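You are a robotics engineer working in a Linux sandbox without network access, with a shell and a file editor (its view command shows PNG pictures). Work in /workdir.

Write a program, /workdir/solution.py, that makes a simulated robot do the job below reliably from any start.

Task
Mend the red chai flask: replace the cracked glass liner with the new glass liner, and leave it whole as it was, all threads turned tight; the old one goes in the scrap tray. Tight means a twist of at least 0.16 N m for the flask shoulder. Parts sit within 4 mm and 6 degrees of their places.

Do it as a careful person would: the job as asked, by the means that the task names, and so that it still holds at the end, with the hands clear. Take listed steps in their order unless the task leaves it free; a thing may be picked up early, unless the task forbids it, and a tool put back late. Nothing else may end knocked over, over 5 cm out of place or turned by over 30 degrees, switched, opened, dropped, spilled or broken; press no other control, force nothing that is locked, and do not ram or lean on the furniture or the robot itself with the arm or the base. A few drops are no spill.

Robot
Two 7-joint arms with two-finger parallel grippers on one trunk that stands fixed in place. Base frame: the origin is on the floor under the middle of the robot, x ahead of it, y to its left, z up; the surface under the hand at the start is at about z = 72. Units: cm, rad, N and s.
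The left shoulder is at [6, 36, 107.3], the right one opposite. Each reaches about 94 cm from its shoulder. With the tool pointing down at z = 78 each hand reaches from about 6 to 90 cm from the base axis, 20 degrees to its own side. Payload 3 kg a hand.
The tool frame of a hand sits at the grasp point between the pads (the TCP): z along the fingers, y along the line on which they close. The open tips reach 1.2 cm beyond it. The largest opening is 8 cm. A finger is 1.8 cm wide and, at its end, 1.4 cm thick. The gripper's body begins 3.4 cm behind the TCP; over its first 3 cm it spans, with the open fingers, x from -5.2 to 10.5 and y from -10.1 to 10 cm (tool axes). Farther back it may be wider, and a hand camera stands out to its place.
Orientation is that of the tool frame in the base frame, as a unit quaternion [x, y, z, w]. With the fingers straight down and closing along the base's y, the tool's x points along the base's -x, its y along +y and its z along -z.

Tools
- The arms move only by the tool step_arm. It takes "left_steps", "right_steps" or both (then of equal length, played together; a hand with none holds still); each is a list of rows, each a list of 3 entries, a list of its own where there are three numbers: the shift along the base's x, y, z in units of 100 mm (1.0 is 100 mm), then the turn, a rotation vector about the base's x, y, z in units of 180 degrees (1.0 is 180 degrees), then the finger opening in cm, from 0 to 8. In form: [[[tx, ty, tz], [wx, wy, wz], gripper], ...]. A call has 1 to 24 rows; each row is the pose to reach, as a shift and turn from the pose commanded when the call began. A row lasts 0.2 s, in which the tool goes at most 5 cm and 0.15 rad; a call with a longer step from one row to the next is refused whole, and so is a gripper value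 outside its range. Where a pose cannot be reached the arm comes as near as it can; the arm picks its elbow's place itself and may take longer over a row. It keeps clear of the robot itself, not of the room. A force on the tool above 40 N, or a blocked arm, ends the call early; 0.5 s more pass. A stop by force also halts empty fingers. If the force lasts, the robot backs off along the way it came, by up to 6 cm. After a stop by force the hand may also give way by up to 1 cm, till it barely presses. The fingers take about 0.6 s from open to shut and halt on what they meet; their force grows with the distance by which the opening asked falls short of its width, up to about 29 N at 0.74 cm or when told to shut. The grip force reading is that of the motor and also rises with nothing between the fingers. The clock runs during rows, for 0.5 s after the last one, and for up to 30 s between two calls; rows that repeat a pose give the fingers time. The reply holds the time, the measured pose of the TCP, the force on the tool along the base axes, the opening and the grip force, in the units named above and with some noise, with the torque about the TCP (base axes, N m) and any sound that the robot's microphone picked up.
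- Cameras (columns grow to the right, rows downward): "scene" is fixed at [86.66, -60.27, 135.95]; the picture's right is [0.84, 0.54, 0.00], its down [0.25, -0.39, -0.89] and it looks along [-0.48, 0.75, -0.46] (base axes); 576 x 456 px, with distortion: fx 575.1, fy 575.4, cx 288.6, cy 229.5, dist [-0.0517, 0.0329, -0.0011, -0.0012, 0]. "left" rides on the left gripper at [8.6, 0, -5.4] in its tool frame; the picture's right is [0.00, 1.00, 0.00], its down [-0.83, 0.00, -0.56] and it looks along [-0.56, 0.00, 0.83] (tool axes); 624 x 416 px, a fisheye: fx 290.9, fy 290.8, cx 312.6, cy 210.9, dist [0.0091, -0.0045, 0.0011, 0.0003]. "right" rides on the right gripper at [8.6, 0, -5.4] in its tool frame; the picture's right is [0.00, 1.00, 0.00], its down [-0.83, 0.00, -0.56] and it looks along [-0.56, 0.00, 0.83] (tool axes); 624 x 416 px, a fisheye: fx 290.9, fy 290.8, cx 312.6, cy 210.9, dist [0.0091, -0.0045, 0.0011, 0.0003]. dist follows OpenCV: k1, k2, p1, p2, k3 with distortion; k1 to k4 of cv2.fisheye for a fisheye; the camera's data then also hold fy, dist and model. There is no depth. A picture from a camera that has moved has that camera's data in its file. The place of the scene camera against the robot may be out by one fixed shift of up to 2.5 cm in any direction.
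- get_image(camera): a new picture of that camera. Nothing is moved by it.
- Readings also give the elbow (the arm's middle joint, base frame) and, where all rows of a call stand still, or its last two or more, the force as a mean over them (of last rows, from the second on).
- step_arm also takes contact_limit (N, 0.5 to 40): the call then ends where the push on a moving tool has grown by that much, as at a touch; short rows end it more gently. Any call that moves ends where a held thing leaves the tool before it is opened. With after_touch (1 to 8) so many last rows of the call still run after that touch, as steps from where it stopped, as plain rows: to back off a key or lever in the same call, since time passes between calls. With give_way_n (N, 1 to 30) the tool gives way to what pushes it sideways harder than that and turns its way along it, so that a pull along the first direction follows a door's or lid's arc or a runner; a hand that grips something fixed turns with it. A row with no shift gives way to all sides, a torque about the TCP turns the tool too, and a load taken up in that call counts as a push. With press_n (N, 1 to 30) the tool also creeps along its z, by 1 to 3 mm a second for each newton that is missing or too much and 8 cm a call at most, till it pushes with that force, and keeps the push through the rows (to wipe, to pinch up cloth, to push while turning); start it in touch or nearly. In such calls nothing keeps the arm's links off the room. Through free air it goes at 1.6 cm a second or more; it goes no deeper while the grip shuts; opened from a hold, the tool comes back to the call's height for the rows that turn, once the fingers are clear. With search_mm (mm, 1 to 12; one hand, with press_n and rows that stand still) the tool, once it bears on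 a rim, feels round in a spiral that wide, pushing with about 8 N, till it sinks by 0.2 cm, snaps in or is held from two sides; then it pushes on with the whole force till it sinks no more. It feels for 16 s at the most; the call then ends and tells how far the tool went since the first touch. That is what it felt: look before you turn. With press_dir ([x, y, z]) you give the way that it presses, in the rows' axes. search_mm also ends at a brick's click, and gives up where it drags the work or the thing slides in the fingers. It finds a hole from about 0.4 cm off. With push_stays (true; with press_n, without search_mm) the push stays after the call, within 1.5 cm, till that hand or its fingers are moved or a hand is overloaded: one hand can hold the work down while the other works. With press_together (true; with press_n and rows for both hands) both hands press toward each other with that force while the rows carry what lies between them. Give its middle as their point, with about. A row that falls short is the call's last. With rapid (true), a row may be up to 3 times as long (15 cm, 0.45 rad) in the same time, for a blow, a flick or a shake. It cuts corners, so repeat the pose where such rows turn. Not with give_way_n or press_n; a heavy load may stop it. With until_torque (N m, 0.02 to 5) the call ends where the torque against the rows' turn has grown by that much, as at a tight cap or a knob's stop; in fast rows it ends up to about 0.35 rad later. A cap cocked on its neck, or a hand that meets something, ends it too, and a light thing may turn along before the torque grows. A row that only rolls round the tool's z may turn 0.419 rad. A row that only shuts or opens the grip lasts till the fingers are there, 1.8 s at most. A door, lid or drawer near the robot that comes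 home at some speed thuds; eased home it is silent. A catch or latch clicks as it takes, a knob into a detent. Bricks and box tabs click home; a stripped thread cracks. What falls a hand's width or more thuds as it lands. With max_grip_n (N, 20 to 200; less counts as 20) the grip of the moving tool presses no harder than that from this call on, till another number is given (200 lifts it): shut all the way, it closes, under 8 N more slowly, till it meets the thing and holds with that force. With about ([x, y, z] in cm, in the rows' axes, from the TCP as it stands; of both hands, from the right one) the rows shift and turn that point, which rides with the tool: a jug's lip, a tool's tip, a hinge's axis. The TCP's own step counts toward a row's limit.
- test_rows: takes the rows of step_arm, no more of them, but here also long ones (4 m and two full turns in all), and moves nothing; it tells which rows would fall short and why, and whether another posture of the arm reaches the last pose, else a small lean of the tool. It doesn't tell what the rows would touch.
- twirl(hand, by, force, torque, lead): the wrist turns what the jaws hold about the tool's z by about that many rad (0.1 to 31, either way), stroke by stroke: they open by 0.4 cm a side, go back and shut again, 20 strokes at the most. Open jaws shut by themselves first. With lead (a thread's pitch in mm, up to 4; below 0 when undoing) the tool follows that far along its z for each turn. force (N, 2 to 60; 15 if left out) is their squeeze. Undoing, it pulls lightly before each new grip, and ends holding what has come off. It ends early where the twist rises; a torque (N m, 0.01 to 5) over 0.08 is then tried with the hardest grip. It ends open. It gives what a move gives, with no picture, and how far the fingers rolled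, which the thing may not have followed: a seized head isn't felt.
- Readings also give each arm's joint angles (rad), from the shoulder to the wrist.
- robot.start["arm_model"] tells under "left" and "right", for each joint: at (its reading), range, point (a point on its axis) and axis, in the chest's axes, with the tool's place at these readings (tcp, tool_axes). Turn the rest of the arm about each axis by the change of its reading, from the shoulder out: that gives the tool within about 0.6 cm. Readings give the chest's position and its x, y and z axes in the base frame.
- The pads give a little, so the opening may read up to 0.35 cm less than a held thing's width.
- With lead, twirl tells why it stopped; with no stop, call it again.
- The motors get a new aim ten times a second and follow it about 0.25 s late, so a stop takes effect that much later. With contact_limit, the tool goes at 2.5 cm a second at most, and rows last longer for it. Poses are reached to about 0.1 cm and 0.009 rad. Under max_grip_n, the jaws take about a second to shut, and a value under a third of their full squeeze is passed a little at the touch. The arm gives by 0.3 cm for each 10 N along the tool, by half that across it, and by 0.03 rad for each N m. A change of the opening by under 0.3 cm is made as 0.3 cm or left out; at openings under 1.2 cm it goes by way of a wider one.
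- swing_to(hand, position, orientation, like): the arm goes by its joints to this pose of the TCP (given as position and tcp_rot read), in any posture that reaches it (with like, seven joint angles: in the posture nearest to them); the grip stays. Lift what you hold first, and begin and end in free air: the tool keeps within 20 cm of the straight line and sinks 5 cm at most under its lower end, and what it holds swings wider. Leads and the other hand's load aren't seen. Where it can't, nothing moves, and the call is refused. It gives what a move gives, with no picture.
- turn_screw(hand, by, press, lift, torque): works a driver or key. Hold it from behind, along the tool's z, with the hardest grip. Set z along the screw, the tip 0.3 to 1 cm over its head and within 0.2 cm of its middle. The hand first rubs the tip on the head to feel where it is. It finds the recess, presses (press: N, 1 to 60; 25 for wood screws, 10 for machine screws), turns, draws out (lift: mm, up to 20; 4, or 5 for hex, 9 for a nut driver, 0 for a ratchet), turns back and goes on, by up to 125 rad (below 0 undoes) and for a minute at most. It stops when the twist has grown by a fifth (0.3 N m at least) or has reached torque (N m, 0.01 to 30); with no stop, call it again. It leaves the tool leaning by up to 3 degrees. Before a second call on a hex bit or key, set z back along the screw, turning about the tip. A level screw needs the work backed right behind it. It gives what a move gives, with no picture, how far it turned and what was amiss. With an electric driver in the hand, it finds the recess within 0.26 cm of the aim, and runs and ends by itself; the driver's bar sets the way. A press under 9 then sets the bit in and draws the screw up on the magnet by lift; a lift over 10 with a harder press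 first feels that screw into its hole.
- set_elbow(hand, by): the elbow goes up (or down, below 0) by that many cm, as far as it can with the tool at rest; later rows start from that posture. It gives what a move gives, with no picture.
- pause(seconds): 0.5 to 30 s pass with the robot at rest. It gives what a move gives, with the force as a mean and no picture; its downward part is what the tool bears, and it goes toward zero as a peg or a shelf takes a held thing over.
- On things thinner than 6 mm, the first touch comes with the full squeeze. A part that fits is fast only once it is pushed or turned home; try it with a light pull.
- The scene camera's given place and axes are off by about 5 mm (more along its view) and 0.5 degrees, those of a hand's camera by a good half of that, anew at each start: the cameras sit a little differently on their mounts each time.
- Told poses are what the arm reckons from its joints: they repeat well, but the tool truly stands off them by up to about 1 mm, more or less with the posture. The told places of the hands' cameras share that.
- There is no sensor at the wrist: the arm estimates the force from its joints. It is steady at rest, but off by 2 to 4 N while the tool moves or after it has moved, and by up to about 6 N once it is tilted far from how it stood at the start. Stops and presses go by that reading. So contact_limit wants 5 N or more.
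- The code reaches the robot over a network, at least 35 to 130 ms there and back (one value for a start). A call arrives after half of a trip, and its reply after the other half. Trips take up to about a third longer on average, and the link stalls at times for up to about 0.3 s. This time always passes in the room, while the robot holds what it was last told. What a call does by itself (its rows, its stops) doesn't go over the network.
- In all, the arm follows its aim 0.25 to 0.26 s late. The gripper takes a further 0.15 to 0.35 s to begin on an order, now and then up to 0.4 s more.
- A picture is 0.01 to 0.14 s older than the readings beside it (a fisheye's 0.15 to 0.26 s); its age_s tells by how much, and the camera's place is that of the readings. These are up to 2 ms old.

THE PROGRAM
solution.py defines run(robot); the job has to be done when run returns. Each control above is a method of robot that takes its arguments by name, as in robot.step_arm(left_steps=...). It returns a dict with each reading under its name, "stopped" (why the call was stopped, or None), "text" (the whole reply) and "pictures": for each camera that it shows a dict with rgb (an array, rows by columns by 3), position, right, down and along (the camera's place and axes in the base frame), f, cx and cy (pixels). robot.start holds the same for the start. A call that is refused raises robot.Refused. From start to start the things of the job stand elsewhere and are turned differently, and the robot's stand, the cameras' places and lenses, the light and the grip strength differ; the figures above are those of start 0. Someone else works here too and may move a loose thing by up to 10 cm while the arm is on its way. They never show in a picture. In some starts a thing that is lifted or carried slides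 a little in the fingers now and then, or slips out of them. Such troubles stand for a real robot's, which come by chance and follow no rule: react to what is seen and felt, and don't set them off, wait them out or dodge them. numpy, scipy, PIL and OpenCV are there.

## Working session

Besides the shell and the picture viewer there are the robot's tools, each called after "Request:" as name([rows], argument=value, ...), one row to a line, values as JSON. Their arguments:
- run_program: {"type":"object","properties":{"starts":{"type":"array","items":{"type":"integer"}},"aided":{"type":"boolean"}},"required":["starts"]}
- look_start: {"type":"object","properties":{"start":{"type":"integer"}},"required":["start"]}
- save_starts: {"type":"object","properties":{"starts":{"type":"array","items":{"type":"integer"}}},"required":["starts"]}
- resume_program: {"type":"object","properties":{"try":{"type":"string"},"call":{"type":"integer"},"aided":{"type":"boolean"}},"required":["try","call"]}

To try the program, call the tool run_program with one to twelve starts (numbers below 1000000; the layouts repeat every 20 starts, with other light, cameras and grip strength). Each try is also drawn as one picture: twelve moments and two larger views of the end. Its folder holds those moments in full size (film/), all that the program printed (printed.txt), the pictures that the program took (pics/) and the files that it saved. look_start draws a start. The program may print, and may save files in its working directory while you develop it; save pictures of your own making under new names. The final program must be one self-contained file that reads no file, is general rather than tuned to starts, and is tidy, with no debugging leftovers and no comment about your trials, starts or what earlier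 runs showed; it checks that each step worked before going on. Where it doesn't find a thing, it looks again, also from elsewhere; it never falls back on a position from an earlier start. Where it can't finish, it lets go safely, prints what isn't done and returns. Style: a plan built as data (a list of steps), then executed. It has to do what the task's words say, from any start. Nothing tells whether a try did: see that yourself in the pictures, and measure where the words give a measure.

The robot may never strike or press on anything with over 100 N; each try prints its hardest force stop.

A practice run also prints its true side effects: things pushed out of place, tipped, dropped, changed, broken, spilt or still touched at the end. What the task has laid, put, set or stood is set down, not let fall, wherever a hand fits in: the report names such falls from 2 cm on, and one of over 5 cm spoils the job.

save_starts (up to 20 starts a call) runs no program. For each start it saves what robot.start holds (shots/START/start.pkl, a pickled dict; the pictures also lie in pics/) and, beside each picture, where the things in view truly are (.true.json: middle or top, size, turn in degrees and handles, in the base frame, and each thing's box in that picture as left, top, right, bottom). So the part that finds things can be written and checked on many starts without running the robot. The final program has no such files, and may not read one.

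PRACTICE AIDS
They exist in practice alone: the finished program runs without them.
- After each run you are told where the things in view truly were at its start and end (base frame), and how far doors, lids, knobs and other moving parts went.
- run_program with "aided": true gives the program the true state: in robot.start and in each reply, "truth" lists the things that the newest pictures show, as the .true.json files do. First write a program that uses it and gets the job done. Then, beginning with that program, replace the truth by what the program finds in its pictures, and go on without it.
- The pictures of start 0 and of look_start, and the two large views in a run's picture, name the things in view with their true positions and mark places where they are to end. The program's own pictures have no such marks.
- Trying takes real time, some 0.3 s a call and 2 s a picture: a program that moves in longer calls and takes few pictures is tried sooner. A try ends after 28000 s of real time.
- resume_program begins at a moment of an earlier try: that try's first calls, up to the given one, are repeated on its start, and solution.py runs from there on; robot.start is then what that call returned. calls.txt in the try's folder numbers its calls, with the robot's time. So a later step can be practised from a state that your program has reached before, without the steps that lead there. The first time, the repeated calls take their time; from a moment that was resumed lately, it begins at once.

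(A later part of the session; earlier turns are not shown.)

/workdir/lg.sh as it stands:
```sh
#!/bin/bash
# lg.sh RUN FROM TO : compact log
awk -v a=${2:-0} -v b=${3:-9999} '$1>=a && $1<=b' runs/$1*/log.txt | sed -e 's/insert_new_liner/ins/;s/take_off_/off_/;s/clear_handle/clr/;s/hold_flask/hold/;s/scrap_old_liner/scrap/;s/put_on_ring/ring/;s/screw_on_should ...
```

Request:
run_program(starts=[35,36,37,38,39,40,41,42,43,44,45,46], aided=true)

```text
start 35: the program ran to its end; ended at 132 s after 67 calls; force stops 0; side effects: cf cup on the floor; cf casing is still touched; picture: runs/022_start35/film.png
truly, at the start (base frame, cm): new glass liner middle [42.3, 9.3, 80.6], turned 93.0 degrees; flask shoulder middle [54.5, 13.0, 88.3], turned -90.0 degrees; red flask cup middle [54.5, 13.0, 91.8], turned -90.0 degrees; scrap top [49.4, 27.6, 72.4], turned -76.0 degrees; kitchen scale tare button middle [68.9, -16.0, 73.9], slid to -0.0 (shut 0.0, open 0.2); kitchen scale middle [77.5, -10.5, 72.9], turned -90.0 degrees; scrap tray middle [49.4, 27.6, 73.7], turned -76.0 degrees; groundnut bowl middle [72.5, -30.0, 75.4], turned 180.0 degrees; flask casing middle [54.5, 11.0, 79.0], turned -90.0 degrees; serving spoon middle [81.0, 5.0, 73.1], turned 180.0 degrees
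truly, at the end (base frame, cm): 
truly, parts that move: kitchen scale tare button slides from 0 (shut) to 2 (open) mm: -0 at the start, -0 to -0 on the way, -0 at the end
the cup slipped out of the fingers
Stopped, as the cup is not in sight. Not done: take the cup off; unscrew the shoulder; take the seal ring off; put the cracked liner in the scrap tray; let go of the handle; put the new liner in; hold the flask again; put the seal ring back; screw the shoulder on tight; push the cup on; let go of the flask; take the hands away.

start 36: the program ran to its end; ended at 449 s after 224 calls; force stops 1, the hardest at 40 N; side effects: cf casing is still touched; picture: runs/022_start36/film.png
truly, at the start (base frame, cm): new glass liner middle [44.0, -21.8, 80.6], turned -77.0 degrees; flask shoulder middle [44.5, 3.0, 88.3], turned -90.0 degrees; red flask cup middle [44.5, 3.0, 91.8], turned -90.0 degrees; scrap top [46.6, 18.8, 72.4], turned -95.0 degrees; flask casing middle [44.5, 1.0, 79.0], turned -90.0 degrees; kitchen scale tare button middle [58.9, -26.0, 73.9], slid to -0.0 (shut 0.0, open 0.2)
truly, at the end (base frame, cm): new glass liner middle [44.5, 2.9, 81.2], turned -75.0 degrees; seal ring middle [44.6, 3.0, 89.9], turned -84.0 degrees; flask stopper middle [69.9, 21.5, 79.6], turned -90.0 degrees; flask shoulder middle [70.0, 21.5, 75.7], turned -89.0 degrees; red flask cup middle [32.5, 6.3, 74.9], turned -89.0 degrees; cracked glass liner middle [46.7, 18.7, 81.0], turned -90.0 degrees; scrap top [46.6, 18.8, 72.4], turned -95.0 degrees; flask casing middle [44.5, 0.9, 79.0], turned -90.0 degrees; ladle middle [71.0, 5.0, 76.4], turned 180.0 degrees; serving spoon middle [71.0, -5.0, 73.1], turned 180.0 degrees;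 scrap tray middle [46.6, 18.8, 73.7], turned -95.0 degrees; kitchen scale tare button middle [58.9, -26.0, 73.9], slid to -0.0 (shut 0.0, open 0.2); kitchen scale middle [67.5, -20.5, 72.9], turned -90.0 degrees; groundnut bowl middle [62.5, -40.0, 75.4], turned 180.0 degrees; pestle middle [82.5, -22.0, 73.9], turned -85.0 degrees
truly, parts that move: kitchen scale tare button slides from 0 (shut) to 2 (open) mm: -0 at the start, -0 to -0 on the way, -0 at the end
ring [0.06 0.22 0.5 ] [0.13 0.16] 0.7
Stopped, as the seal ring cannot be gripped. Not done: put the seal ring back; screw the shoulder on tight; push the cup on; let go of the flask; take the hands away.

start 37: the program ran to its end; ended at 578 s after 251 calls; force stops 0; side effects: none; picture: runs/022_start37/film.png
truly, at the start (base frame, cm): new glass liner middle [36.3, -7.6, 80.6], turned 82.0 degrees; flask shoulder middle [44.5, 13.0, 88.3], turned -90.0 degrees; red flask cup middle [44.5, 13.0, 91.8], turned -90.0 degrees; scrap top [49.5, 31.6, 72.4], turned -88.0 degrees; flask casing middle [44.5, 11.0, 79.0], turned -90.0 degrees; scrap tray middle [49.5, 31.6, 73.7], turned -88.0 degrees; kitchen scale tare button middle [58.9, -16.0, 73.9], slid to -0.0 (shut 0.0, open 0.2); ladle middle [71.0, 15.0, 76.4], turned 180.0 degrees; serving spoon middle [71.0, 5.0, 73.1], turned 180.0 degrees
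truly, at the end (base frame, cm): flask shoulder middle [44.6, 13.0, 88.3], turned -87.0 degrees; red flask cup middle [44.6, 13.0, 91.8], turned -87.0 degrees; cracked glass liner middle [49.3, 31.7, 81.0], turned -88.0 degrees; scrap top [49.5, 31.6, 72.4], turned -88.0 degrees; scrap tray middle [49.5, 31.6, 73.7], turned -88.0 degrees; milk jug middle [61.5, -46.5, 77.0], turned -80.0 degrees; flask casing middle [44.7, 11.0, 79.0], turned -88.0 degrees; groundnut bowl middle [62.5, -30.0, 75.4], turned 180.0 degrees; kitchen scale tare button middle [58.9, -16.0, 73.9], slid to -0.0 (shut 0.0, open 0.2); ladle middle [71.0, 15.0, 76.4], turned 180.0 degrees
truly, parts that move: kitchen scale tare button slides from 0 (shut) to 2 (open) mm: -0 at the start, -0 to -0 on the way, -0 at the end
ring [-0.15 -0.19  0.22] [-0.01 -0.01] 0.78
The flask is mended.

start 38: the program ran to its end; ended at 456 s after 214 calls; force stops 0; side effects: cf casing is still touched; picture: runs/022_start38/film.png
truly, at the start (base frame, cm): new glass liner middle [54.2, -11.8, 80.6], turned 155.0 degrees; flask shoulder middle [54.5, 3.0, 88.3], turned -90.0 degrees; red flask cup middle [54.5, 3.0, 91.8], turned -90.0 degrees; scrap top [55.9, 18.5, 72.4], turned -99.0 degrees; kitchen scale tare button middle [68.9, -26.0, 73.9], slid to -0.0 (shut 0.0, open 0.2); kitchen scale middle [77.5, -20.5, 72.9], turned -90.0 degrees; groundnut bowl middle [72.5, -40.0, 75.4], turned 180.0 degrees; flask casing middle [54.5, 1.0, 79.0], turned -90.0 degrees; serving spoon middle [81.0, -5.0, 73.1], turned 180.0 degrees
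truly, at the end (base frame, cm): new glass liner middle [54.5, 3.0, 81.2], turned 95.0 degrees; seal ring middle [72.4, 15.0, 72.6], turned -89.0 degrees; flask stopper middle [41.5, 6.5, 79.6], turned -89.0 degrees; flask shoulder middle [41.6, 6.4, 75.7], turned -90.0 degrees; red flask cup middle [76.2, 21.2, 74.9], turned -88.0 degrees; cracked glass liner middle [56.0, 18.5, 81.0], turned -90.0 degrees; scrap top [55.9, 18.5, 72.4], turned -99.0 degrees; flask casing middle [54.4, 1.0, 79.0], turned -89.0 degrees; ladle middle [81.0, 5.0, 76.4], turned 180.0 degrees; serving spoon middle [81.0, -5.0, 73.1], turned 180.0 degrees; scrap tray middle [55.9, 18.5, 73.7], turned -99.0 degrees; kitchen scale tare button middle [68.9, -26.0, 73.9], slid to -0.0 (shut 0.0, open 0.2); kitchen scale middle [77.5, -20.5, 72.9], turned -90.0 degrees; garlic bulb middle [104.0, 23.0, 76.8], turned -171.0 degrees; groundnut bowl middle [72.5, -40.0, 75.4], turned 180.0 degrees; pestle middle [92.5, -22.0, 73.9], turned -85.0 degrees
truly, parts that move: kitchen scale tare button slides from 0 (shut) to 2 (open) mm: -0 at the start, -0 to -0 on the way, -0 at the end
Stopped, as the seal ring is not in sight. Not done: put the seal ring back; screw the shoulder on tight; push the cup on; let go of the flask; take the hands away.

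start 39: the program ran to its end; ended at 574 s after 247 calls; force stops 0; side effects: none; picture: runs/022_start39/film.png
truly, at the start (base frame, cm): new glass liner middle [41.5, -10.2, 80.6], turned -127.0 degrees; flask shoulder middle [44.5, 8.0, 88.3], turned -90.0 degrees; red flask cup middle [44.5, 8.0, 91.8], turned -90.0 degrees; scrap top [39.6, 24.6, 72.4], turned -100.0 degrees; kitchen scale tare button middle [58.9, -21.0, 73.9], slid to -0.0 (shut 0.0, open 0.2); flask casing middle [44.5, 6.0, 79.0], turned -90.0 degrees; kitchen scale middle [67.5, -15.5, 72.9], turned -90.0 degrees; serving spoon middle [71.0, 0.0, 73.1], turned 180.0 degrees; ladle middle [71.0, 10.0, 76.4], turned 180.0 degrees
truly, at the end (base frame, cm): flask shoulder middle [44.4, 7.9, 88.3], turned -88.0 degrees; red flask cup middle [44.4, 7.9, 91.8], turned -88.0 degrees; cracked glass liner middle [39.4, 24.6, 81.0], turned -88.0 degrees; scrap top [39.6, 24.6, 72.4], turned -100.0 degrees; scrap tray middle [39.6, 24.6, 73.7], turned -100.0 degrees; groundnut bowl middle [62.5, -35.0, 75.4], turned 180.0 degrees; milk jug middle [61.5, -51.5, 77.0], turned -80.0 degrees; kitchen scale tare button middle [58.9, -21.0, 73.9], slid to -0.0 (shut 0.0, open 0.2); flask casing middle [44.5, 5.9, 79.0], turned -87.0 degrees
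truly, parts that move: kitchen scale tare button slides from 0 (shut) to 2 (open) mm: -0 at the start, -0 to -0 on the way, -0 at the end
ring [-0.24 -0.1   0.38] [-0.01  0.02] 0.74
The flask is mended.

start 40: the program ran to its end; ended at 453 s after 221 calls; force stops 0; side effects: cf seal on the floor; cf casing is still touched; picture: runs/022_start40/film.png
truly, at the start (base frame, cm): new glass liner middle [49.0, -12.8, 80.6], turned -1.0 degrees; flask shoulder middle [59.5, 3.0, 88.3], turned -90.0 degrees; red flask cup middle [59.5, 3.0, 91.8], turned -90.0 degrees; scrap top [64.1, 17.0, 72.4], turned -94.0 degrees; scrap tray middle [64.1, 17.0, 73.7], turned -94.0 degrees; flask casing middle [59.5, 1.0, 79.0], turned -90.0 degrees; kitchen scale tare button middle [73.9, -26.0, 73.9], slid to -0.0 (shut 0.0, open 0.2); ladle middle [86.0, 5.0, 76.4], turned 180.0 degrees
truly, at the end (base frame, cm): new glass liner middle [59.5, 3.1, 81.2], turned 0.0 degrees; seal ring middle [25.8, 3.5, 0.6], turned 56.0 degrees; flask stopper middle [47.5, 21.3, 79.6], turned -86.0 degrees; flask shoulder middle [47.5, 21.3, 75.7], turned -86.0 degrees; red flask cup middle [47.4, 7.7, 74.9], turned -103.0 degrees; cracked glass liner middle [64.0, 16.7, 81.0], turned -87.0 degrees; scrap top [64.1, 17.0, 72.4], turned -94.0 degrees; flask casing middle [59.4, 1.0, 79.0], turned -89.0 degrees; ladle middle [86.0, 5.0, 76.4], turned 180.0 degrees; scrap tray middle [64.1, 17.0, 73.7], turned -94.0 degrees; serving spoon middle [86.0, -5.0, 73.1], turned 180.0 degrees; kitchen scale tare button middle [73.9, -26.0, 73.9], slid to -0.0 (shut 0.0, open 0.2); kitchen scale middle [82.5, -20.5, 72.9], turned -90.0 degrees; groundnut bowl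 middle [77.5, -40.0, 75.4], turned 180.0 degrees; pestle middle [97.5, -22.0, 73.9], turned -85.0 degrees
truly, parts that move: kitchen scale tare button slides from 0 (shut) to 2 (open) mm: -0 at the start, -0 to -0 on the way, -0 at the end
Stopped, as the seal ring is not in sight. Not done: put the seal ring back; screw the shoulder on tight; push the cup on; let go of the flask; take the hands away.

start 41: the program ran to its end; ended at 571 s after 237 calls; force stops 0; side effects: cf cup is still touched; cf casing is still touched; picture: runs/022_start41/film.png
truly, at the start (base frame, cm): new glass liner middle [54.7, -10.5, 80.6], turned -158.0 degrees; flask shoulder middle [49.5, 3.0, 88.3], turned -90.0 degrees; red flask cup middle [49.5, 3.0, 91.8], turned -90.0 degrees; scrap top [43.6, 20.7, 72.4], turned -91.0 degrees; flask casing middle [49.5, 1.0, 79.0], turned -90.0 degrees; kitchen scale tare button middle [63.9, -26.0, 73.9], slid to -0.0 (shut 0.0, open 0.2)
truly, at the end (base frame, cm): flask stopper middle [43.8, -3.6, 92.4], turned -39.0 degrees; flask shoulder middle [44.0, -2.4, 88.6], turned -42.0 degrees; red flask cup middle [47.5, 2.7, 92.6], turned -80.0 degrees; cracked glass liner middle [43.1, 20.6, 81.0], turned -89.0 degrees; scrap top [43.6, 20.7, 72.4], turned -91.0 degrees; flask casing middle [46.0, -1.2, 79.4], turned -42.0 degrees; ladle middle [76.0, 5.0, 76.4], turned 180.0 degrees; serving spoon middle [76.0, -5.0, 73.1], turned 180.0 degrees; scrap tray middle [43.6, 20.7, 73.7], turned -91.0 degrees; kitchen scale tare button middle [63.9, -26.0, 73.9], slid to -0.0 (shut 0.0, open 0.2); kitchen scale middle [72.5, -20.5, 72.9], turned -90.0 degrees; groundnut bowl middle [67.5, -40.0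, 75.4], turned 180.0 degrees; pestle middle [87.5, -22.0, 73.9], turned -85.0 degrees
truly, parts that move: kitchen scale tare button slides from 0 (shut) to 2 (open) mm: -0 at the start, -0 to -0 on the way, -0 at the end
ring [-0.16  0.03  0.22] [-0.02 -0.05] 0.72
Stopped, as the cup does not snap on. Not done: push the cup on; let go of the flask; take the hands away.

start 42: the program ran to its end; ended at 438 s after 211 calls; force stops 0; side effects: cf casing is still touched; picture: runs/022_start42/film.png
truly, at the start (base frame, cm): new glass liner middle [48.1, 6.4, 80.6], turned 119.0 degrees; flask shoulder middle [59.5, 13.0, 88.3], turned -90.0 degrees; red flask cup middle [59.5, 13.0, 91.8], turned -90.0 degrees; scrap top [59.9, 29.7, 72.4], turned -86.0 degrees; flask casing middle [59.5, 11.0, 79.0], turned -90.0 degrees; scrap tray middle [59.9, 29.7, 73.7], turned -86.0 degrees; kitchen scale tare button middle [73.9, -16.0, 73.9], slid to -0.0 (shut 0.0, open 0.2); kitchen scale middle [82.5, -10.5, 72.9], turned -90.0 degrees
truly, at the end (base frame, cm): new glass liner middle [59.7, 13.0, 81.2], turned 108.0 degrees; seal ring middle [59.7, 12.9, 89.9], turned -92.0 degrees; flask stopper middle [47.4, 17.0, 79.6], turned -90.0 degrees; flask shoulder middle [47.5, 17.0, 75.7], turned -93.0 degrees; red flask cup middle [80.6, 32.1, 74.9], turned -91.0 degrees; cracked glass liner middle [59.6, 29.6, 81.0], turned -92.0 degrees; scrap top [59.9, 29.7, 72.4], turned -86.0 degrees; flask casing middle [59.8, 11.0, 79.0], turned -91.0 degrees; ladle middle [86.0, 15.0, 76.4], turned 180.0 degrees; serving spoon middle [86.0, 5.0, 73.1], turned 180.0 degrees; scrap tray middle [59.9, 29.7, 73.7], turned -86.0 degrees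; kitchen scale tare button middle [73.9, -16.0, 73.9], slid to -0.0 (shut 0.0, open 0.2); kitchen scale middle [82.5, -10.5, 72.9], turned -90.0 degrees; groundnut bowl middle [77.5, -30.0, 75.4], turned 180.0 degrees; pestle middle [97.5, -12.0, 73.9], turned -85.0 degrees
truly, parts that move: kitchen scale tare button slides from 0 (shut) to 2 (open) mm: -0 at the start, -0 to -0 on the way, -0 at the end
ring [-0.14 -0.27  0.48] [-0.   -0.22] 0.67
Stopped, as the seal ring cannot be gripped. Not done: put the seal ring back; screw the shoulder on tight; push the cup on; let go of the flask; take the hands away.

start 43: the program ran to its end; ended at 446 s after 209 calls; force stops 0; side effects: cf casing is still touched; picture: runs/022_start43/film.png
truly, at the start (base frame, cm): new glass liner middle [61.6, -7.9, 80.6], turned -165.0 degrees; flask shoulder middle [59.5, 8.0, 88.3], turned -90.0 degrees; red flask cup middle [59.5, 8.0, 91.8], turned -90.0 degrees; scrap top [55.8, 18.8, 72.4], turned -89.0 degrees; flask casing middle [59.5, 6.0, 79.0], turned -90.0 degrees; scrap tray middle [55.8, 18.8, 73.7], turned -89.0 degrees
truly, at the end (base frame, cm): new glass liner middle [59.6, 7.9, 81.2], turned 122.0 degrees; seal ring middle [59.8, 19.2, 74.6], turned 165.0 degrees; flask stopper middle [46.0, 29.0, 79.6], turned -90.0 degrees; flask shoulder middle [46.1, 29.0, 75.7], turned -90.0 degrees; red flask cup middle [73.1, 27.5, 74.9], turned -91.0 degrees; cracked glass liner middle [55.6, 18.7, 81.0], turned -89.0 degrees; scrap top [55.8, 18.8, 72.4], turned -89.0 degrees; flask casing middle [59.5, 6.0, 79.0], turned -90.0 degrees; scrap tray middle [55.8, 18.8, 73.7], turned -89.0 degrees; ladle middle [86.0,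 10.0, 76.4], turned 180.0 degrees; serving spoon middle [86.0, 0.0, 73.1], turned 180.0 degrees; kitchen scale tare button middle [73.9, -21.0, 73.9], slid to -0.0 (shut 0.0, open 0.2); kitchen scale middle [82.5, -15.5, 72.9], turned -90.0 degrees; groundnut bowl middle [77.5, -35.0, 75.4], turned 180.0 degrees; pestle middle [97.5, -17.0, 73.9], turned -85.0 degrees
truly, parts that move: kitchen scale tare button slides from 0 (shut) to 2 (open) mm: -0 at the start, -0 to -0 on the way, -0 at the end
ring [-0.2  -0.03 -0.35] [-0.37 -0.1 ] 0.38
Stopped, as the seal ring is not in sight. Not done: put the seal ring back; screw the shoulder on tight; push the cup on; let go of the flask; take the hands away.

start 44: the program ran to its end; ended at 445 s after 211 calls; force stops 0; side effects: cf seal on the floor; cf casing is still touched; picture: runs/022_start44/film.png
truly, at the start (base frame, cm): new glass liner middle [50.5, -22.6, 80.6], turned -39.0 degrees; flask shoulder middle [49.5, 3.0, 88.3], turned -90.0 degrees; red flask cup middle [49.5, 3.0, 91.8], turned -90.0 degrees; scrap top [56.2, 21.9, 72.4], turned -90.0 degrees; scrap tray middle [56.2, 21.9, 73.7], turned -90.0 degrees; flask casing middle [49.5, 1.0, 79.0], turned -90.0 degrees; ladle middle [76.0, 5.0, 76.4], turned 180.0 degrees
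truly, at the end (base frame, cm): new glass liner middle [49.4, 2.9, 81.2], turned -37.0 degrees; flask stopper middle [74.4, 21.5, 79.6], turned -94.0 degrees; flask shoulder middle [74.5, 21.5, 75.7], turned -91.0 degrees; red flask cup middle [38.3, 12.0, 74.9], turned -107.0 degrees; cracked glass liner middle [56.5, 21.8, 81.0], turned -90.0 degrees; scrap top [56.2, 21.9, 72.4], turned -90.0 degrees; flask casing middle [49.5, 1.0, 79.0], turned -91.0 degrees; ladle middle [76.0, 5.0, 76.4], turned 180.0 degrees; serving spoon middle [76.0, -5.0, 73.1], turned 180.0 degrees; kitchen scale tare button middle [63.9, -26.0, 73.9], slid to -0.0 (shut 0.0, open 0.2); scrap tray middle [56.2, 21.9, 73.7], turned -90.0 degrees; kitchen scale middle [72.5, -20.5, 72.9], turned -90.0 degrees; groundnut bowl middle [67.5, -40.0, 75.4], turned 180.0 degrees
truly, parts that move: kitchen scale tare button slides from 0 (shut) to 2 (open) mm: -0 at the start, -0 to -0 on the way, -0 at the end
Stopped, as the seal ring is not in sight. Not done: put the seal ring back; screw the shoulder on tight; push the cup on; let go of the flask; take the hands away.

start 45: the program ran to its end; ended at 589 s after 249 calls; force stops 1, the hardest at 40 N; side effects: none; picture: runs/022_start45/film.png
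truly, at the start (base frame, cm): new glass liner middle [35.1, -12.4, 80.6], turned -49.0 degrees; flask shoulder middle [44.5, 3.0, 88.3], turned -90.0 degrees; red flask cup middle [44.5, 3.0, 91.8], turned -90.0 degrees; scrap top [38.7, 16.1, 72.4], turned -85.0 degrees
truly, at the end (base frame, cm): flask shoulder middle [44.6, 2.8, 88.3], turned -90.0 degrees; red flask cup middle [44.6, 2.8, 91.8], turned -89.0 degrees; cracked glass liner middle [38.7, 15.9, 81.0], turned -90.0 degrees; scrap top [38.7, 16.1, 72.4], turned -85.0 degrees; groundnut bowl middle [62.5, -40.0, 75.4], turned 180.0 degrees; kitchen scale tare button middle [58.9, -26.0, 73.9], slid to -0.0 (shut 0.0, open 0.2); scrap tray middle [38.7, 16.1, 73.7], turned -85.0 degrees; milk jug middle [61.5, -56.5, 77.0], turned -80.0 degrees; kitchen scale middle [67.5, -20.5, 72.9], turned -90.0 degrees
truly, parts that move: kitchen scale tare button slides from 0 (shut) to 2 (open) mm: -0 at the start, -0 to -0 on the way, -0 at the end
ring [-0.17  0.03  0.29] [-0.01 -0.01] 0.75
The flask is mended.

start 46: the program ran to its end; ended at 590 s after 257 calls; force stops 0; side effects: none; picture: runs/022_start46/film.png
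truly, at the start (base frame, cm): new glass liner middle [43.2, -14.4, 80.6], turned -116.0 degrees; flask shoulder middle [44.5, 3.0, 88.3], turned -90.0 degrees; red flask cup middle [44.5, 3.0, 91.8], turned -90.0 degrees; scrap top [39.8, 18.0, 72.4], turned -71.0 degrees; scrap tray middle [39.8, 18.0, 73.7], turned -71.0 degrees; flask casing middle [44.5, 1.0, 79.0], turned -90.0 degrees
truly, at the end (base frame, cm): flask shoulder middle [45.1, 3.0, 88.3], turned -92.0 degrees; red flask cup middle [45.1, 3.0, 91.8], turned -85.0 degrees; cracked glass liner middle [39.4, 18.1, 81.0], turned -89.0 degrees; scrap top [39.8, 18.0, 72.4], turned -71.0 degrees; groundnut bowl middle [62.5, -40.0, 75.4], turned 180.0 degrees; kitchen scale tare button middle [58.9, -26.0, 73.9], slid to -0.0 (shut 0.0, open 0.2); scrap tray middle [39.8, 18.0, 73.7], turned -71.0 degrees; milk jug middle [61.5, -56.5, 77.0], turned -80.0 degrees; kitchen scale middle [67.5, -20.5, 72.9], turned -90.0 degrees
truly, parts that move: kitchen scale tare button slides from 0 (shut) to 2 (open) mm: -0 at the start, -0 to -0 on the way, -0 at the end
ring [-0.19 -0.05  0.23] [-0.   -0.01] 0.82
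The flask is mended.
```

```bash
cd /workdir; for s in 35 36 37 38 39 40 41 42 43 44 45 46; do echo "== $s"; grep -h -E "INHAND|left the tool|heard|passed its limit|real time" runs/022_start$s/log.txt | grep -v -E "KEYS|heard: (pop|snap)'\]" | tr -s ' ' | cut -c1-210; done
```

```text
== 35
 49 102.3 INHAND cup [0.11 0.00 -0.01] tilt 1
 51 110.3 take_off_cup/put/lower l [74.51 32.01 81.46] w 4.16 0.0 F [0 2 0] {'contact_limit': 10} STOP stopped in row 11 (left hand): the held thing left the tool; the commanded pose is now the 
 52 112.1 recover l [74.52 32.02 81.42] w 7.98 0.0 F [-0 1 -1] ['heard: thud']
 67 131.5 real time 185 cpu 10
== 36
104 264.0 INHAND seal ring [0.06 -0.04 0.04] tilt 1
185 406.5 put_on_ring/grasp l [32.52 6.46 79.51] w 2.48 11.8 F [1 2 0] STOP stopped in row 4 (left hand): the force on the tool passed its limit at 40 N (the readings 
224 449.0 real time 691 cpu 18
== 37
 83 217.1 INHAND shoulder [-0.03 0.01 0.19] tilt 1
191 409.0 INHAND seal ring [0.02 -0.01 -0.31] tilt 0
251 577.7 real time 955 cpu 17
== 38
 82 226.4 INHAND shoulder [0.00 -0.10 -0.05] tilt 1
 85 231.0 INHAND shoulder [-0.06 -0.09 -0.21] tilt 1
103 262.5 INHAND seal ring [0.06 -0.03 0.05] tilt 1
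125 298.7 INHAND cracked liner [0.10 0.08 0.01] tilt 1
214 456.2 real time 679 cpu 18
== 39
 38 72.9 INHAND new liner [0.13 -0.16 -0.02] tilt 1
 86 226.8 INHAND shoulder [-0.01 -0.01 0.07] tilt 1
215 446.9 INHAND shoulder [-0.09 0.00 0.01] tilt 1
247 574.3 real time 942 cpu 18
== 40
 60 115.0 INHAND cup [-0.24 -0.13 -0.01] tilt 0
 82 223.3 INHAND shoulder [-0.03 -0.08 0.06] tilt 1
 85 228.2 INHAND shoulder [0.02 -0.14 0.11] tilt 1
103 257.6 INHAND seal ring [-0.12 -0.02 0.01] tilt 1
184 402.1 put_on_ring/grasp l [47.48 7.95 79.42] w 2.44 11.1 F [0 -0 0] STOP stopped in row 5 (left hand): the held thing left the tool; the commanded pose is now the 
196 418.8 put_on_ring/grasp l [46.24 6.52 79.41] w 2.19 25.4 F [-0 -1 0] STOP stopped in row 5 (left hand): the held thing left the tool; the commanded pose is now the 
204 429.3 put_on_ring/grasp l [46.28 6.33 79.42] w 2.48 2.3 F [0 0 4] STOP stopped in row 5 (left hand): the held thing left the tool; the commanded pose is now the 
205 430.8 put_on_ring/grasp l [46.28 6.36 79.43] w 8.0 0.1 F [1 -0 0] ['heard: thud']
206 432.6 put_on_ring/grasp l [46.30 6.34 87.54] w 8.0 0.1 F [1 0 -1] ['heard: thud']
221 453.1 real time 693 cpu 17
== 41
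 65 128.1 INHAND cup [-0.03 -0.09 0.08] tilt 1
186 411.4 INHAND seal ring [0.03 -0.04 0.03] tilt 1
212 454.2 INHAND shoulder [0.02 0.06 0.03] tilt 1
232 553.8 INHAND cup [-0.27 0.00 -2.44] tilt 6
237 571.2 real time 945 cpu 17
== 42
211 437.8 real time 687 cpu 17
== 43
197 431.1 put_on_ring l [59.65 7.95 98.53] w 8.0 0.1 F [1 -1 2] ['heard: thud']
209 445.9 real time 675 cpu 16
== 44
197 425.5 put_on_ring/grasp l [38.48 10.80 79.34] w 2.13 26.6 F [2 1 0] STOP stopped in row 5 (left hand): the held thing left the tool; the commanded pose is now the 
199 428.5 put_on_ring/grasp l [38.43 10.83 87.45] w 8.01 0.1 F [0 -2 -3] ['heard: thud']
211 444.8 real time 677 cpu 17
== 45
 82 224.3 INHAND shoulder [-0.04 -0.07 0.02] tilt 1
125 299.1 INHAND cracked liner [0.10 0.05 -0.02] tilt 1
185 412.9 INHAND seal ring [0.22 0.04 0.06] tilt 2
188 419.8 INHAND seal ring [0.23 -0.09 0.08] tilt 1
190 424.6 put_on_ring/lower l [44.39 3.00 91.27] w 2.58 5.6 F [0 0 -1] {'contact_limit': 7} STOP stopped in row 15 (left hand): the force on the tool passed its limit at 40 N (the reading 
249 588.7 real time 963 cpu 18
== 46
 64 122.6 INHAND cup [-0.09 -0.02 0.11] tilt 1
184 402.9 put_on_ring/grasp l [59.58 21.60 79.38] w 2.5 6.5 F [1 -1 2] STOP stopped in row 5 (left hand): the held thing left the tool; the commanded pose is now the 
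257 589.5 real time 985 cpu 18
```

```bash
cd /workdir && ./lg.sh 022_start35 44 60 220; echo; ./lg.sh 022_start41 205 240 200
```

```text
 44 93.7 off_cup/grasp l [54.47 13.01 92.36] w 6.18 34.0 F [1 -0 1] 
 46 96.6 KEYS ['stopped', 'text', 'time_s', 'heard', 'truth', 'pictures'] pop
 46 96.6 off_cup l [54.54 13.12 94.28] w 6.18 34.5 F [0 -0 -3] ['heard: pop']
 47 98.5 off_cup/put/carry l [54.45 13.09 98.45] w 6.21 34.3 F [0 -1 -2] 
 48 102.3 off_cup/put/carry l [74.49 32.00 98.41] w 6.21 34.2 F [-0 -1 -1] 
 49 102.3 T red flask cup [54.5, 13.0, 91.8] -> [74.6, 32.0, 97.8] yaw -88.0 tilt 1
 49 102.3 INHAND cup [0.11 0.00 -0.01] tilt 1
 50 107.8 off_cup/put/lower l [74.52 32.02 86.69] w 6.21 34.3 F [1 0 -0] L10 
 51 110.3 off_cup/put/lower l [74.51 32.01 81.46] w 4.16 0.0 F [0 2 0] L10 STOP r11 the held thing left the tool; the commanded pose is now the 
 52 112.1 recover l [74.52 32.02 81.42] w 7.98 0.0 F [-0 1 -1] ['heard: thud']
 53 113.9 recover l [74.49 32.05 98.55] w 7.98 0.1 F [0 0 -1] 
 55 115.6 recover/sight l [74.53 31.93 86.23] w 7.98 0.0 F [-1 0 0] 
 56 115.6 locate cup None err None sup 0.00
 57 117.4 recover/sight l [74.51 31.98 98.48] w 7.98 0.0 F [-0 -1 -0] 
 58 119.8 recover/sight l [73.03 34.58 99.57] w 7.98 0.1 F [1 -1 0] 
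 59 119.8 locate cup None err None sup 0.00
 60 122.3 recover/sight l [72.97 29.49 100.36] w 7.98 0.1 F [1 1 1] 

206 441.3 screw/grasp l [76.05 21.54 78.96] w 8.0 0.0 F [1 1 1] L9 
207 442.9 screw/grasp l [76.07 21.49 78.30] w 8.0 0.1 F [0 0 2] L7 
208 444.9 screw/grasp l [76.08 21.48 78.32] w 5.46 43.5 F [0 0 2] 
210 449.9 screw/carry l [76.01 21.51 97.49] w 5.46 43.3 F [-0 0 -1] 
211 454.2 screw/carry l [49.48 3.04 97.47] w 5.46 43.3 F [2 -0 -0] 
212 454.2 T flask stopper [76.1, 21.5, 79.6] -> [49.5, 3.0, 98.8] yaw -88.0 tilt 1
212 454.2 T flask shoulder [76.1, 21.5, 75.7] -> [49.5, 3.1, 94.8] yaw -89.0 tilt 1
212 454.2 INHAND shoulder [0.02 0.06 0.03] tilt 1
213 457.1 screw/lower l [49.48 2.99 92.71] w 5.46 43.3 F [0 0 1] L10 
214 460.9 screw/lower l [49.46 2.99 91.73] w 5.46 43.3 F [-0 -0 2] L7 STOP r16 touch
215 512.0 screw l twirl [49.40 3.00 90.96] w 6.98 0.0 F [2 -0 -1] {'by': 20, 'force': 20, 'lead': 4, 'torque': 0.25} STOP the twist at the wrist rose to the torque asked for ['fingers rolled: 12.235',
216 525.0 screw l twirl [49.44 2.99 90.97] w 6.98 0.0 F [0 -1 -0] {'by': 8, 'force': 20, 'lead': 4, 'torque': 0.25} STOP the twist at the wrist rose to the torque asked for ['fingers rolled: 0.035', '
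217 526.2 screw l [49.44 2.99 90.98] w 7.98 0.1 F [0 -1 0] 
218 527.6 screw/sight l [49.50 3.00 98.48] w 7.98 0.1 F [1 0 -1] 
219 532.0 screw/sight l [49.44 3.01 100.28] w 7.98 0.1 F [0 -1 -1] 
220 532.0 T flask stopper [49.5, 3.0, 98.8] -> [49.4, 2.9, 92.3] yaw -88.0 tilt 0
220 532.0 T flask shoulder [49.5, 3.1, 94.8] -> [49.4, 2.9, 88.3] yaw -88.0 tilt 0
220 532.0 locate shoulder [49.41 2.93 92.00] err [0.01 0.03 0.00] sup 0.79
220 532.0 ===== push the cup on
221 534.5 cup/grasp/sight l [64.05 21.59 98.48] w 7.98 0.0 F [0 -0 0] 
222 536.1 cup/grasp/sight l [64.07 21.55 86.16] w 7.98 0.0 F [0 0 0] 
223 536.1 locate cup [63.98 21.48 77.90] err [-0.02 -0.02 -0.00] sup 0.71
224 537.9 cup/grasp l [63.93 21.50 80.94] w 7.98 0.1 F [0 0 2] 
226 540.9 cup/grasp l [63.99 21.43 76.18] w 7.98 0.0 F [0 -0 1] L9 
227 542.5 cup/grasp l [64.03 21.50 75.45] w 7.98 0.0 F [1 -0 2] L7 
228 545.0 cup/grasp l [64.04 21.51 75.45] w 6.2 43.9 F [0 -0 2] 
230 550.5 cup/carry l [64.05 21.51 98.46] w 6.08 43.6 F [-0 -1 -2] 
231 553.8 cup/carry l [49.47 3.00 98.64] w 6.08 43.5 F [2 6 7] 
232 553.8 T new glass liner [49.5, 3.0, 81.2] -> [46.5, 1.4, 81.6] yaw 137.0 tilt 9
232 553.8 T seal ring [49.4, 3.0, 89.6] -> [46.2, 0.2, 89.8] yaw -51.0 tilt 9
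232 553.8 T flask stopper [49.4, 2.9, 92.3] -> [46.2, -0.2, 92.6] yaw -65.0 tilt 10
232 553.8 T flask shoulder [49.4, 2.9, 88.3] -> [46.3, 0.5, 88.6] yaw -65.0 tilt 9
232 553.8 T red flask cup [63.9, 21.5, 74.9] -> [49.2, 3.0, 95.3] yaw -88.0 tilt 6
232 553.8 T flask casing [49.5, 1.0, 79.0] -> [47.5, 0.1, 79.2] yaw -65.0 tilt 9
232 553.8 INHAND cup [-0.27 0.00 -2.44] tilt 6
233 555.1 cup l [49.51 2.99 98.59] w 6.08 43.5 F [2 2 1] L10 STOP r3 touch
234 557.1 cup l [49.39 3.00 98.57] w 6.08 43.7 F [1 1 1] L8 STOP r7 touch
235 560.2 cup l [49.54 2.98 98.54] w 6.08 43.9 F [2 1 3] L18 STOP r13 touch
236 565.7 cup l [49.65 3.01 97.03] w 6.1 43.7 F [8 -0 13] L27 
237 571.2 cup l [49.25 2.98 94.57] w 6.1 44.2 F [4 4 11] L36 
237 571.2 real time 945 cpu 17
```

```bash
cd /workdir && cat runs/016*/printed.txt | cut -c1-160 | head -50; echo; cat runs/017*/printed.txt | cut -c1-160 | head -50; echo; cat runs/010*/printed.txt | cut -c1-160 | head -40
```

```text
grip left 5.0 -> [65.46 21.81 79.25] F [0.6, 0.1, -0.6] T [0.12, 0.09, 0.05] w 5.02 0.1
grip left 4.4 -> [65.46 21.81 79.25] F [0.6, 0.0, -0.5] T [0.13, 0.09, 0.05] w 4.39 0.1
grip left 4.1 -> [65.46 21.81 79.26] F [0.7, 0.0, -0.6] T [0.13, 0.09, 0.06] w 3.99 2.4
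grip left 3.8 -> [65.46 21.81 79.26] F [0.6, 0.1, -0.6] T [0.13, 0.1, 0.05] w 3.73 2.5
grip left 3.5 -> [65.46 21.8  79.23] F [0.0, 0.1, 0.0] T [0.14, 0.06, 0.04] w 3.37 2.6
grip left 3.2 -> [65.45 21.8  79.23] F [0.2, 0.0, -0.3] T [0.14, 0.05, 0.04] w 3.17 3.0
grip left 2.9 -> [65.45 21.8  79.23] F [0.3, 0.0, -0.5] T [0.14, 0.06, 0.04] w 2.81 5.8
     [([65.4, 21.8, 78.6], [4.5, 4.3, 1.3], -89.0, 0)]
grip left 6 -> [65.45 21.8  79.23] F [0.3, 0.0, -0.4] T [0.14, 0.05, 0.04] w 6.01 0.1
grip left 3.6 -> [65.45 21.8  79.23] F [0.1, 0.0, 0.0] T [0.16, 0.07, 0.04] w 3.66 3.3
go left [65.46 21.82 80.25] -> [65.45 21.82 80.28] F [-1.2, 0.1, -2.4] T [0.1, -0.17, -0.19] w 3.63 0.6 ['stops so far: 1, the hardest at 40 N']
go left [65.46 21.82 82.25] -> [65.46 21.82 82.18] F [-0.1, 0.2, -0.5] T [-0.05, -0.09, -0.05] w 3.63 1.2 ['stops so far: 1, the hardest at 40 N']
go left [65.46 21.82 85.25] -> [65.47 21.82 85.32] F [-2.0, 0.5, -1.4] T [0.02, -0.24, -0.09] w 3.63 1.3 ['stops so far: 1, the hardest at 40 N']
go left [65.46 21.82 88.25] -> [65.45 21.83 88.22] F [0.9, 2.3, 0.2] T [-0.18, 0.02, -0.1] w 3.63 1.6 ['stops so far: 1, the hardest at 40 N']
go left [65.46 21.82 91.25] -> [65.43 21.81 91.23] F [1.3, 2.7, -2.0] T [-0.28, 0.16, -0.1] w 3.63 1.4 ['stops so far: 1, the hardest at 40 N']
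     [([65.4, 21.8, 89.7], [4.5, 4.3, 1.3], -89.0, 0)]
STOPPED stopped in row 13 (left hand): the held thing left the tool; the commanded pose 
go left [49.42  3.02 92.  ] -> [49.5   3.16 92.08] F [1.1, 3.2, -0.9] T [0.0, 0.28, -0.19] w 3.63 1.5 ['stops so far: 1, the hardest at 40 N']
STOPPED stopped in row 7 (left hand): the force on the tool changed by as much as was as
go left [49.42  3.02 89.9 ] -> [49.54  3.12 91.79] F [0.4, 3.2, -0.9] T [-0.17, 0.04, -0.19] w 3.6 0.9 ['stops so far: 1, the hardest at 40 N']
     [([50.7, 3.2, 90.0], [4.5, 4.3, 1.3], -74.0, 24)]
grip left 6 -> [49.52  3.1  91.79] F [-0.6, 1.1, -0.6] T [-0.15, 0.0, -0.18] w 6.01 0.1
     [([58.3, 12.0, 72.6], [4.5, 4.3, 1.3], 118.0, 180)]
go left [49.42  3.02 98.  ] -> [49.38  3.03 98.09] F [-0.7, 0.7, -0.2] T [-0.08, -0.02, 0.08] w 7.99 0.1 ['stops so far: 1, the hardest at 40 N']
     [([58.3, 12.0, 72.6], [4.5, 4.3, 1.3], 118.0, 180)]

offset (0, 0) grip (2.64, 7.9, None)
   lifted [65.41 21.58 92.94] 2.64 7.6 [65.4, 21.6, 92.2] -89.0 1
   touch [49.46  2.97 91.2 ] 2.64 8.3 [49.4, 3.0, 90.5] -89.0 0
   after [49.33  2.94 94.97] 7.99 0.0 [49.4, 3.0, 89.6] -91.0 0
   take (4.46, 26.3, None)
   carried [65.41 21.6  80.25] 4.46 26.1 [65.4, 21.6, 79.6] -91.0 0
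   parked [65.46 21.61 79.06] 7.99 0.0 [65.5, 23.3, 79.1] -92.0 13
offset (0.2, 0) grip (2.64, 8.0, 'stopped in row 2 (left hand): the force on the tool passed its limit at 40 N (the readings are from after the stop); the comma
   lifted [65.4  21.53 93.02] 2.64 7.4 [65.4, 21.5, 92.4] -96.0 0
   touch [49.64  3.   91.15] 2.64 7.9 [49.6, 3.0, 90.4] -97.0 0
   after [49.59  3.04 94.99] 7.99 0.2 [49.9, 2.9, 89.9] -98.0 21

go left [54.45 13.   89.  ] -> [54.43 13.06 89.01] F [0.4, 1.1, 1.0] T [-0.08, 0.02, 0.15] w 5.02 0.0 
grip left 0 -> [54.44 13.1  88.99] F [0.3, 1.5, 1.1] T [-0.08, 0.13, 0.23] w 3.55 29.3
go left [ 54.45  13.   104.  ] -> [ 54.47  12.94 104.02] F [-1.6, -0.6, -0.2] T [0.05, -0.12, -0.02] w 3.55 28.8 
   T new glass liner [42.3, 9.3, 80.6] 93.0 tilt 0 [72.0, 89.2]
   T seal ring [67.0, 31.0, 78.6] 0.0 tilt 0 [77.9, 79.2]
   T flask stopper [76.0, 30.0, 79.6] -91.0 tilt 0 [78.0, 81.3]
   T flask shoulder [76.0, 30.0, 75.7] -91.0 tilt 0 [72.0, 79.4]
   T red flask cup [67.0, 31.1, 74.9] -90.0 tilt 0 [72.0, 77.9]
   T cracked glass liner [54.4, 13.0, 96.2] -88.0 tilt 0 [87.6, 104.8]
   T flask casing [54.4, 11.0, 79.0] -90.0 tilt 0 [72.0, 86.0]
go left [ 49.4  27.7 104. ] -> [ 49.42  27.73 104.02] F [0.2, -0.2, -0.4] T [0.01, 0.05, 0.14] w 3.55 29.3 
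go left [49.4 27.7 90. ] -> [49.33 27.72 90.  ] F [-1.0, 0.2, -1.0] T [-0.11, -0.08, 0.14] w 3.55 29.3 
STOPPED stopped in row 5 (left hand): the force on the tool changed by as much as was asked; the commanded pose now lies on the row's line, as far along as the 
go left [49.4 27.7 88. ] -> [49.47 27.64 88.82] F [-2.2, 2.1, -0.4] T [-0.22, -0.26, 0.08] w 3.55 28.5 
grip left 5.5 -> [49.47 27.64 88.82] F [-2.3, 1.9, -0.5] T [-0.21, -0.24, 0.08] w 5.54 0.0
go left [49.4 27.7 98. ] -> [49.32 27.75 98.  ] F [-1.4, 0.4, 0.8] T [-0.05, -0.19, 0.02] w 5.54 0.0 
   T new glass liner [42.3, 9.3, 80.6] 93.0 tilt 0 [72.0, 89.2]
   T seal ring [67.0, 31.0, 78.6] 0.0 tilt 0 [77.9, 79.2]
   T flask stopper [76.0, 30.0, 79.6] -91.0 tilt 0 [78.0, 81.3]
   T flask shoulder [76.0, 30.0, 75.7] -91.0 tilt 0 [72.0, 79.4]
   T red flask cup [67.0, 31.1, 74.9] -90.0 tilt 0 [72.0, 77.9]
   T cracked glass liner [49.4, 27.7, 81.0] -88.0 tilt 0 [72.4, 89.6]
   T flask casing [54.4, 11.0, 79.0] -90.0 tilt 0 [72.0, 86.0]
go left [54.45 13.   98.  ] -> [54.51 12.96 97.96] F [-0.3, 0.7, 0.7] T [-0.09, 0.06, 0.09] w 5.54 0.0 
go left [42.3  9.3 98. ] -> [42.23  9.31 98.  ] F [-0.4, 1.2, 0.3] T [-0.08, -0.07, 0.11] w 5.54 0.1 
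go left [42.3  9.3 88.4] -> [42.35  9.31 88.38] F [-0.6, 0.8, 0.7] T [-0.16, -0.1, 0.1] w 5.54 0.1 
grip left 0 -> [42.32  9.31 88.4 ] F [-1.5, 0.3, -0.1] T [-0.11, -0.2, 0.1] w 3.68 28.8
go left [ 42.3   9.3 103.5] -> [ 42.29   9.29 103.58] F [-1.6, 0.2, -2.9] T [0.02, -0.25, 0.04] w 3.68 29.5 
go left [ 54.75  13.   103.5 ] -> [ 54.83  13.01 103.54] F [0.4, 1.8, -3.1] T [-0.36, 0.03, 0.01] w 3.68 29.2 
   T new glass liner [54.8, 13.0, 95.7] 94.0 tilt 0 [87.1, 104.3]
   T seal ring [67.0, 31.0, 78.6] 0.0 tilt 0 [77.9, 79.2]
   T flask stopper [76.0, 30.0, 79.6] -91.0 tilt 0 [78.0, 81.3]
   T flask shoulder [76.0, 30.0, 75.7] -91.0 tilt 0 [72.0, 79.4]
   T red flask cup [67.0, 31.1, 74.9] -90.0 tilt 0 [72.0, 77.9]
   T cracked glass liner [49.4, 27.7, 81.0] -88.0 tilt 0 [72.4, 89.6]
   T flask casing [54.4, 11.0, 79.0] -90.0 tilt 0 [72.0, 86.0]
go left [54.75 13.   99.  ] -> [54.78 13.   98.91] F [-0.2, 1.2, -0.9] T [-0.15, -0.04, 0.13] w 3.68 28.7 
   T new glass liner [54.8, 13.0, 91.1] 93.0 tilt 0 [82.5, 99.7]
   T seal ring [67.0, 31.0, 78.6] 0.0 tilt 0 [77.9, 79.2]
   T flask stopper [76.0, 30.0, 79.6] -91.0 tilt 0 [78.0, 81.3]
```

```bash
cd /workdir && for s in 36 38 44; do echo "== $s"; n=$(grep "put the seal ring back" runs/022_start$s/log.txt | awk '{print $1}'); ./lg.sh 022_start$s $((n+5)) $((n+34)) 150 | grep -v -E "sight|L9"; done; grep -h "  T " runs/022*/log.txt | grep -E "tray|casing|bowl|spoon|ladle" | cut -c1-130 | head -20
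```

```text
== 36
180 399.0 locate seal ring [32.61 6.42 79.20] err [0.01 0.02 -0.00] sup 0.93
181 400.6 ring/grasp l [32.59 6.44 82.18] w 8.0 0.1 F [-0 1 -0] 
184 404.1 ring/grasp l [32.57 6.46 79.39] w 8.0 0.1 F [-0 1 0] L7 
185 406.5 ring/grasp l [32.52 6.46 79.51] w 2.48 11.8 F [1 2 0] STOP r4 the force on the tool passed its limit at 40 N (the readings 
186 408.1 ring/grasp l [32.55 6.44 79.45] w 7.96 0.0 F [0 1 0] 
187 409.8 ring/grasp l [32.52 6.44 87.52] w 7.96 0.2 F [1 1 -1] 
188 409.8 locate seal ring [32.62 6.25 79.20] err [-0.08 0.05 -0.00] sup 0.97
189 411.4 ring/grasp l [32.59 6.24 82.16] w 7.96 0.1 F [1 1 0] 
192 414.9 ring/grasp l [32.63 6.20 79.36] w 7.96 0.0 F [1 1 -0] L7 
193 417.5 ring/grasp l [32.61 6.18 79.42] w 2.64 6.5 F [-0 2 2] 
195 420.9 ring/carry l [32.63 6.16 92.18] w 2.68 7.0 F [0 1 -2] 
196 423.1 ring/carry l [44.54 2.94 92.24] w 2.68 7.4 F [0 3 0] 
197 423.1 T seal ring [32.6, 6.4, 78.6] -> [44.6, 2.9, 91.4] yaw -90.0 tilt 0
198 424.2 ring/lower l [44.65 2.92 92.23] w 2.68 6.7 F [-0 2 -0] L10 
199 427.6 ring/lower l [44.62 2.84 91.34] w 2.68 7.1 F [1 1 1] L7 STOP r14 touch
200 428.5 ring l [44.52 2.87 91.47] w 2.68 6.9 F [1 1 1] 
201 429.5 ring l [44.68 2.96 91.47] w 2.68 6.6 F [0 2 0] 
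202 430.4 ring l [44.53 2.90 91.56] w 2.68 7.5 F [0 1 -0] 
203 431.6 ring l [44.63 2.86 91.47] w 2.68 7.2 F [-1 1 -0] 
204 432.5 ring l [44.55 2.89 91.47] w 2.68 7.2 F [-0 1 0] 
205 433.5 ring l [44.69 2.95 91.47] w 2.68 6.8 F [-0 1 -0] 
206 435.0 ring l [44.69 2.94 91.47] w 7.96 0.1 F [-0 1 -0] 
207 436.4 ring l [44.59 2.96 98.52] w 7.96 0.2 F [0 1 -1] 
208 436.4 T seal ring [44.6, 2.9, 91.4] -> [44.6, 3.0, 89.9] yaw -84.0 tilt 12
209 436.4 locate seal ring [44.90 3.12 90.20] err [0.30 0.12 -1.00] sup 0.42
== 38
179 403.6 locate seal ring [75.85 21.50 79.20] err [-0.15 0.10 0.00] sup 0.96
180 405.3 ring/grasp l [75.89 21.44 82.22] w 7.99 0.1 F [1 -1 0] 
183 408.9 ring/grasp l [75.87 21.55 79.36] w 7.99 0.0 F [-1 -0 1] L7 
184 411.5 ring/grasp l [75.87 21.54 79.37] w 2.51 8.9 F [-1 -0 1] 
185 413.1 ring/grasp l [75.88 21.54 79.39] w 7.99 0.2 F [0 0 1] 
186 414.9 ring/grasp l [75.85 21.52 87.55] w 7.99 0.0 F [-0 1 -4] 
187 414.9 T seal ring [76.0, 21.4, 78.6] -> [72.4, 15.0, 72.6] yaw -89.0 tilt 180
187 414.9 locate seal ring None err None sup 0.00
190 419.3 locate seal ring [71.21 18.52 79.20] err [-1.19 3.52 5.90] sup 0.37
193 424.9 locate seal ring None err None sup 0.00
196 429.3 locate seal ring [73.22 15.81 79.20] err [0.82 0.81 5.90] sup 0.43
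199 434.4 locate seal ring None err None sup 0.00
202 438.8 locate seal ring [73.24 16.24 79.20] err [0.84 1.24 5.90] sup 0.42
205 443.2 locate seal ring None err None sup 0.00
208 447.5 locate seal ring [73.98 16.97 79.20] err [1.58 1.97 5.90] sup 0.42
== 44
180 401.1 locate seal ring [38.47 12.54 79.20] err [-0.13 0.04 -0.00] sup 0.87
181 402.8 ring/grasp l [38.47 12.60 82.24] w 8.01 0.1 F [2 -1 1] 
184 406.3 ring/grasp l [38.44 12.46 79.38] w 8.01 0.0 F [2 0 -1] L7 
185 408.7 ring/grasp l [38.46 12.46 79.41] w 2.46 9.1 F [1 2 2] 
186 410.1 ring/grasp l [38.42 12.53 79.36] w 8.01 0.1 F [1 -1 2] 
187 411.9 ring/grasp l [38.41 12.49 87.46] w 8.01 0.0 F [2 0 -1] 
188 411.9 T seal ring [38.6, 12.5, 78.6] -> [38.6, 10.6, 78.6] yaw -123.0 tilt 0
188 411.9 T red flask cup [38.6, 12.5, 74.9] -> [38.8, 11.8, 74.9] yaw -109.0 tilt 0
188 411.9 locate seal ring [38.42 10.66 79.20] err [-0.18 0.06 -0.00] sup 0.89
192 418.0 locate seal ring [38.50 10.83 79.20] err [-0.10 0.23 -0.00] sup 0.84
193 419.7 ring/grasp l [38.48 10.80 82.18] w 8.01 0.1 F [1 0 0] 
196 423.3 ring/grasp l [38.48 10.80 79.33] w 8.01 0.1 F [2 1 0] L7 
197 425.5 ring/grasp l [38.48 10.80 79.34] w 2.13 26.6 F [2 1 0] STOP r5 the held thing left the tool; the commanded pose is now the 
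198 426.7 ring/grasp l [38.47 10.79 79.37] w 8.01 0.0 F [0 2 2] 
199 428.5 ring/grasp l [38.43 10.83 87.45] w 8.01 0.1 F [0 -2 -3] ['heard: thud']
200 428.5 T seal ring [38.6, 10.6, 78.6] -> [79.6, 23.8, 2.2] yaw -91.0 tilt 44
200 428.5 T red flask cup [38.8, 11.8, 74.9] -> [38.3, 12.0, 74.9] yaw -107.0 tilt 0
200 428.5 locate seal ring None err None sup 0.00
203 432.9 T seal ring [79.6, 23.8, 2.2] -> [64.6, 24.7, 0.6] yaw 97.0 tilt 0
203 432.9 locate seal ring None err None sup 0.00
205 435.5 locate seal ring None err None sup 0.00
207 439.5 locate seal ring None err None sup 0.00
209 442.1 locate seal ring None err None sup 0.00
 71  140.6       T flask casing [44.5, 11.0, 79.0] -> [44.8, 11.0, 79.0] yaw -86.0 tilt 0
232  553.8       T flask casing [49.5, 1.0, 79.0] -> [47.5, 0.1, 79.2] yaw -65.0 tilt 9
174  393.9       T flask casing [59.5, 11.0, 79.0] -> [59.8, 11.0, 79.0] yaw -91.0 tilt 0
233  540.6       T flask casing [44.5, 1.0, 79.0] -> [45.0, 1.0, 79.0] yaw -91.0 tilt 0
```

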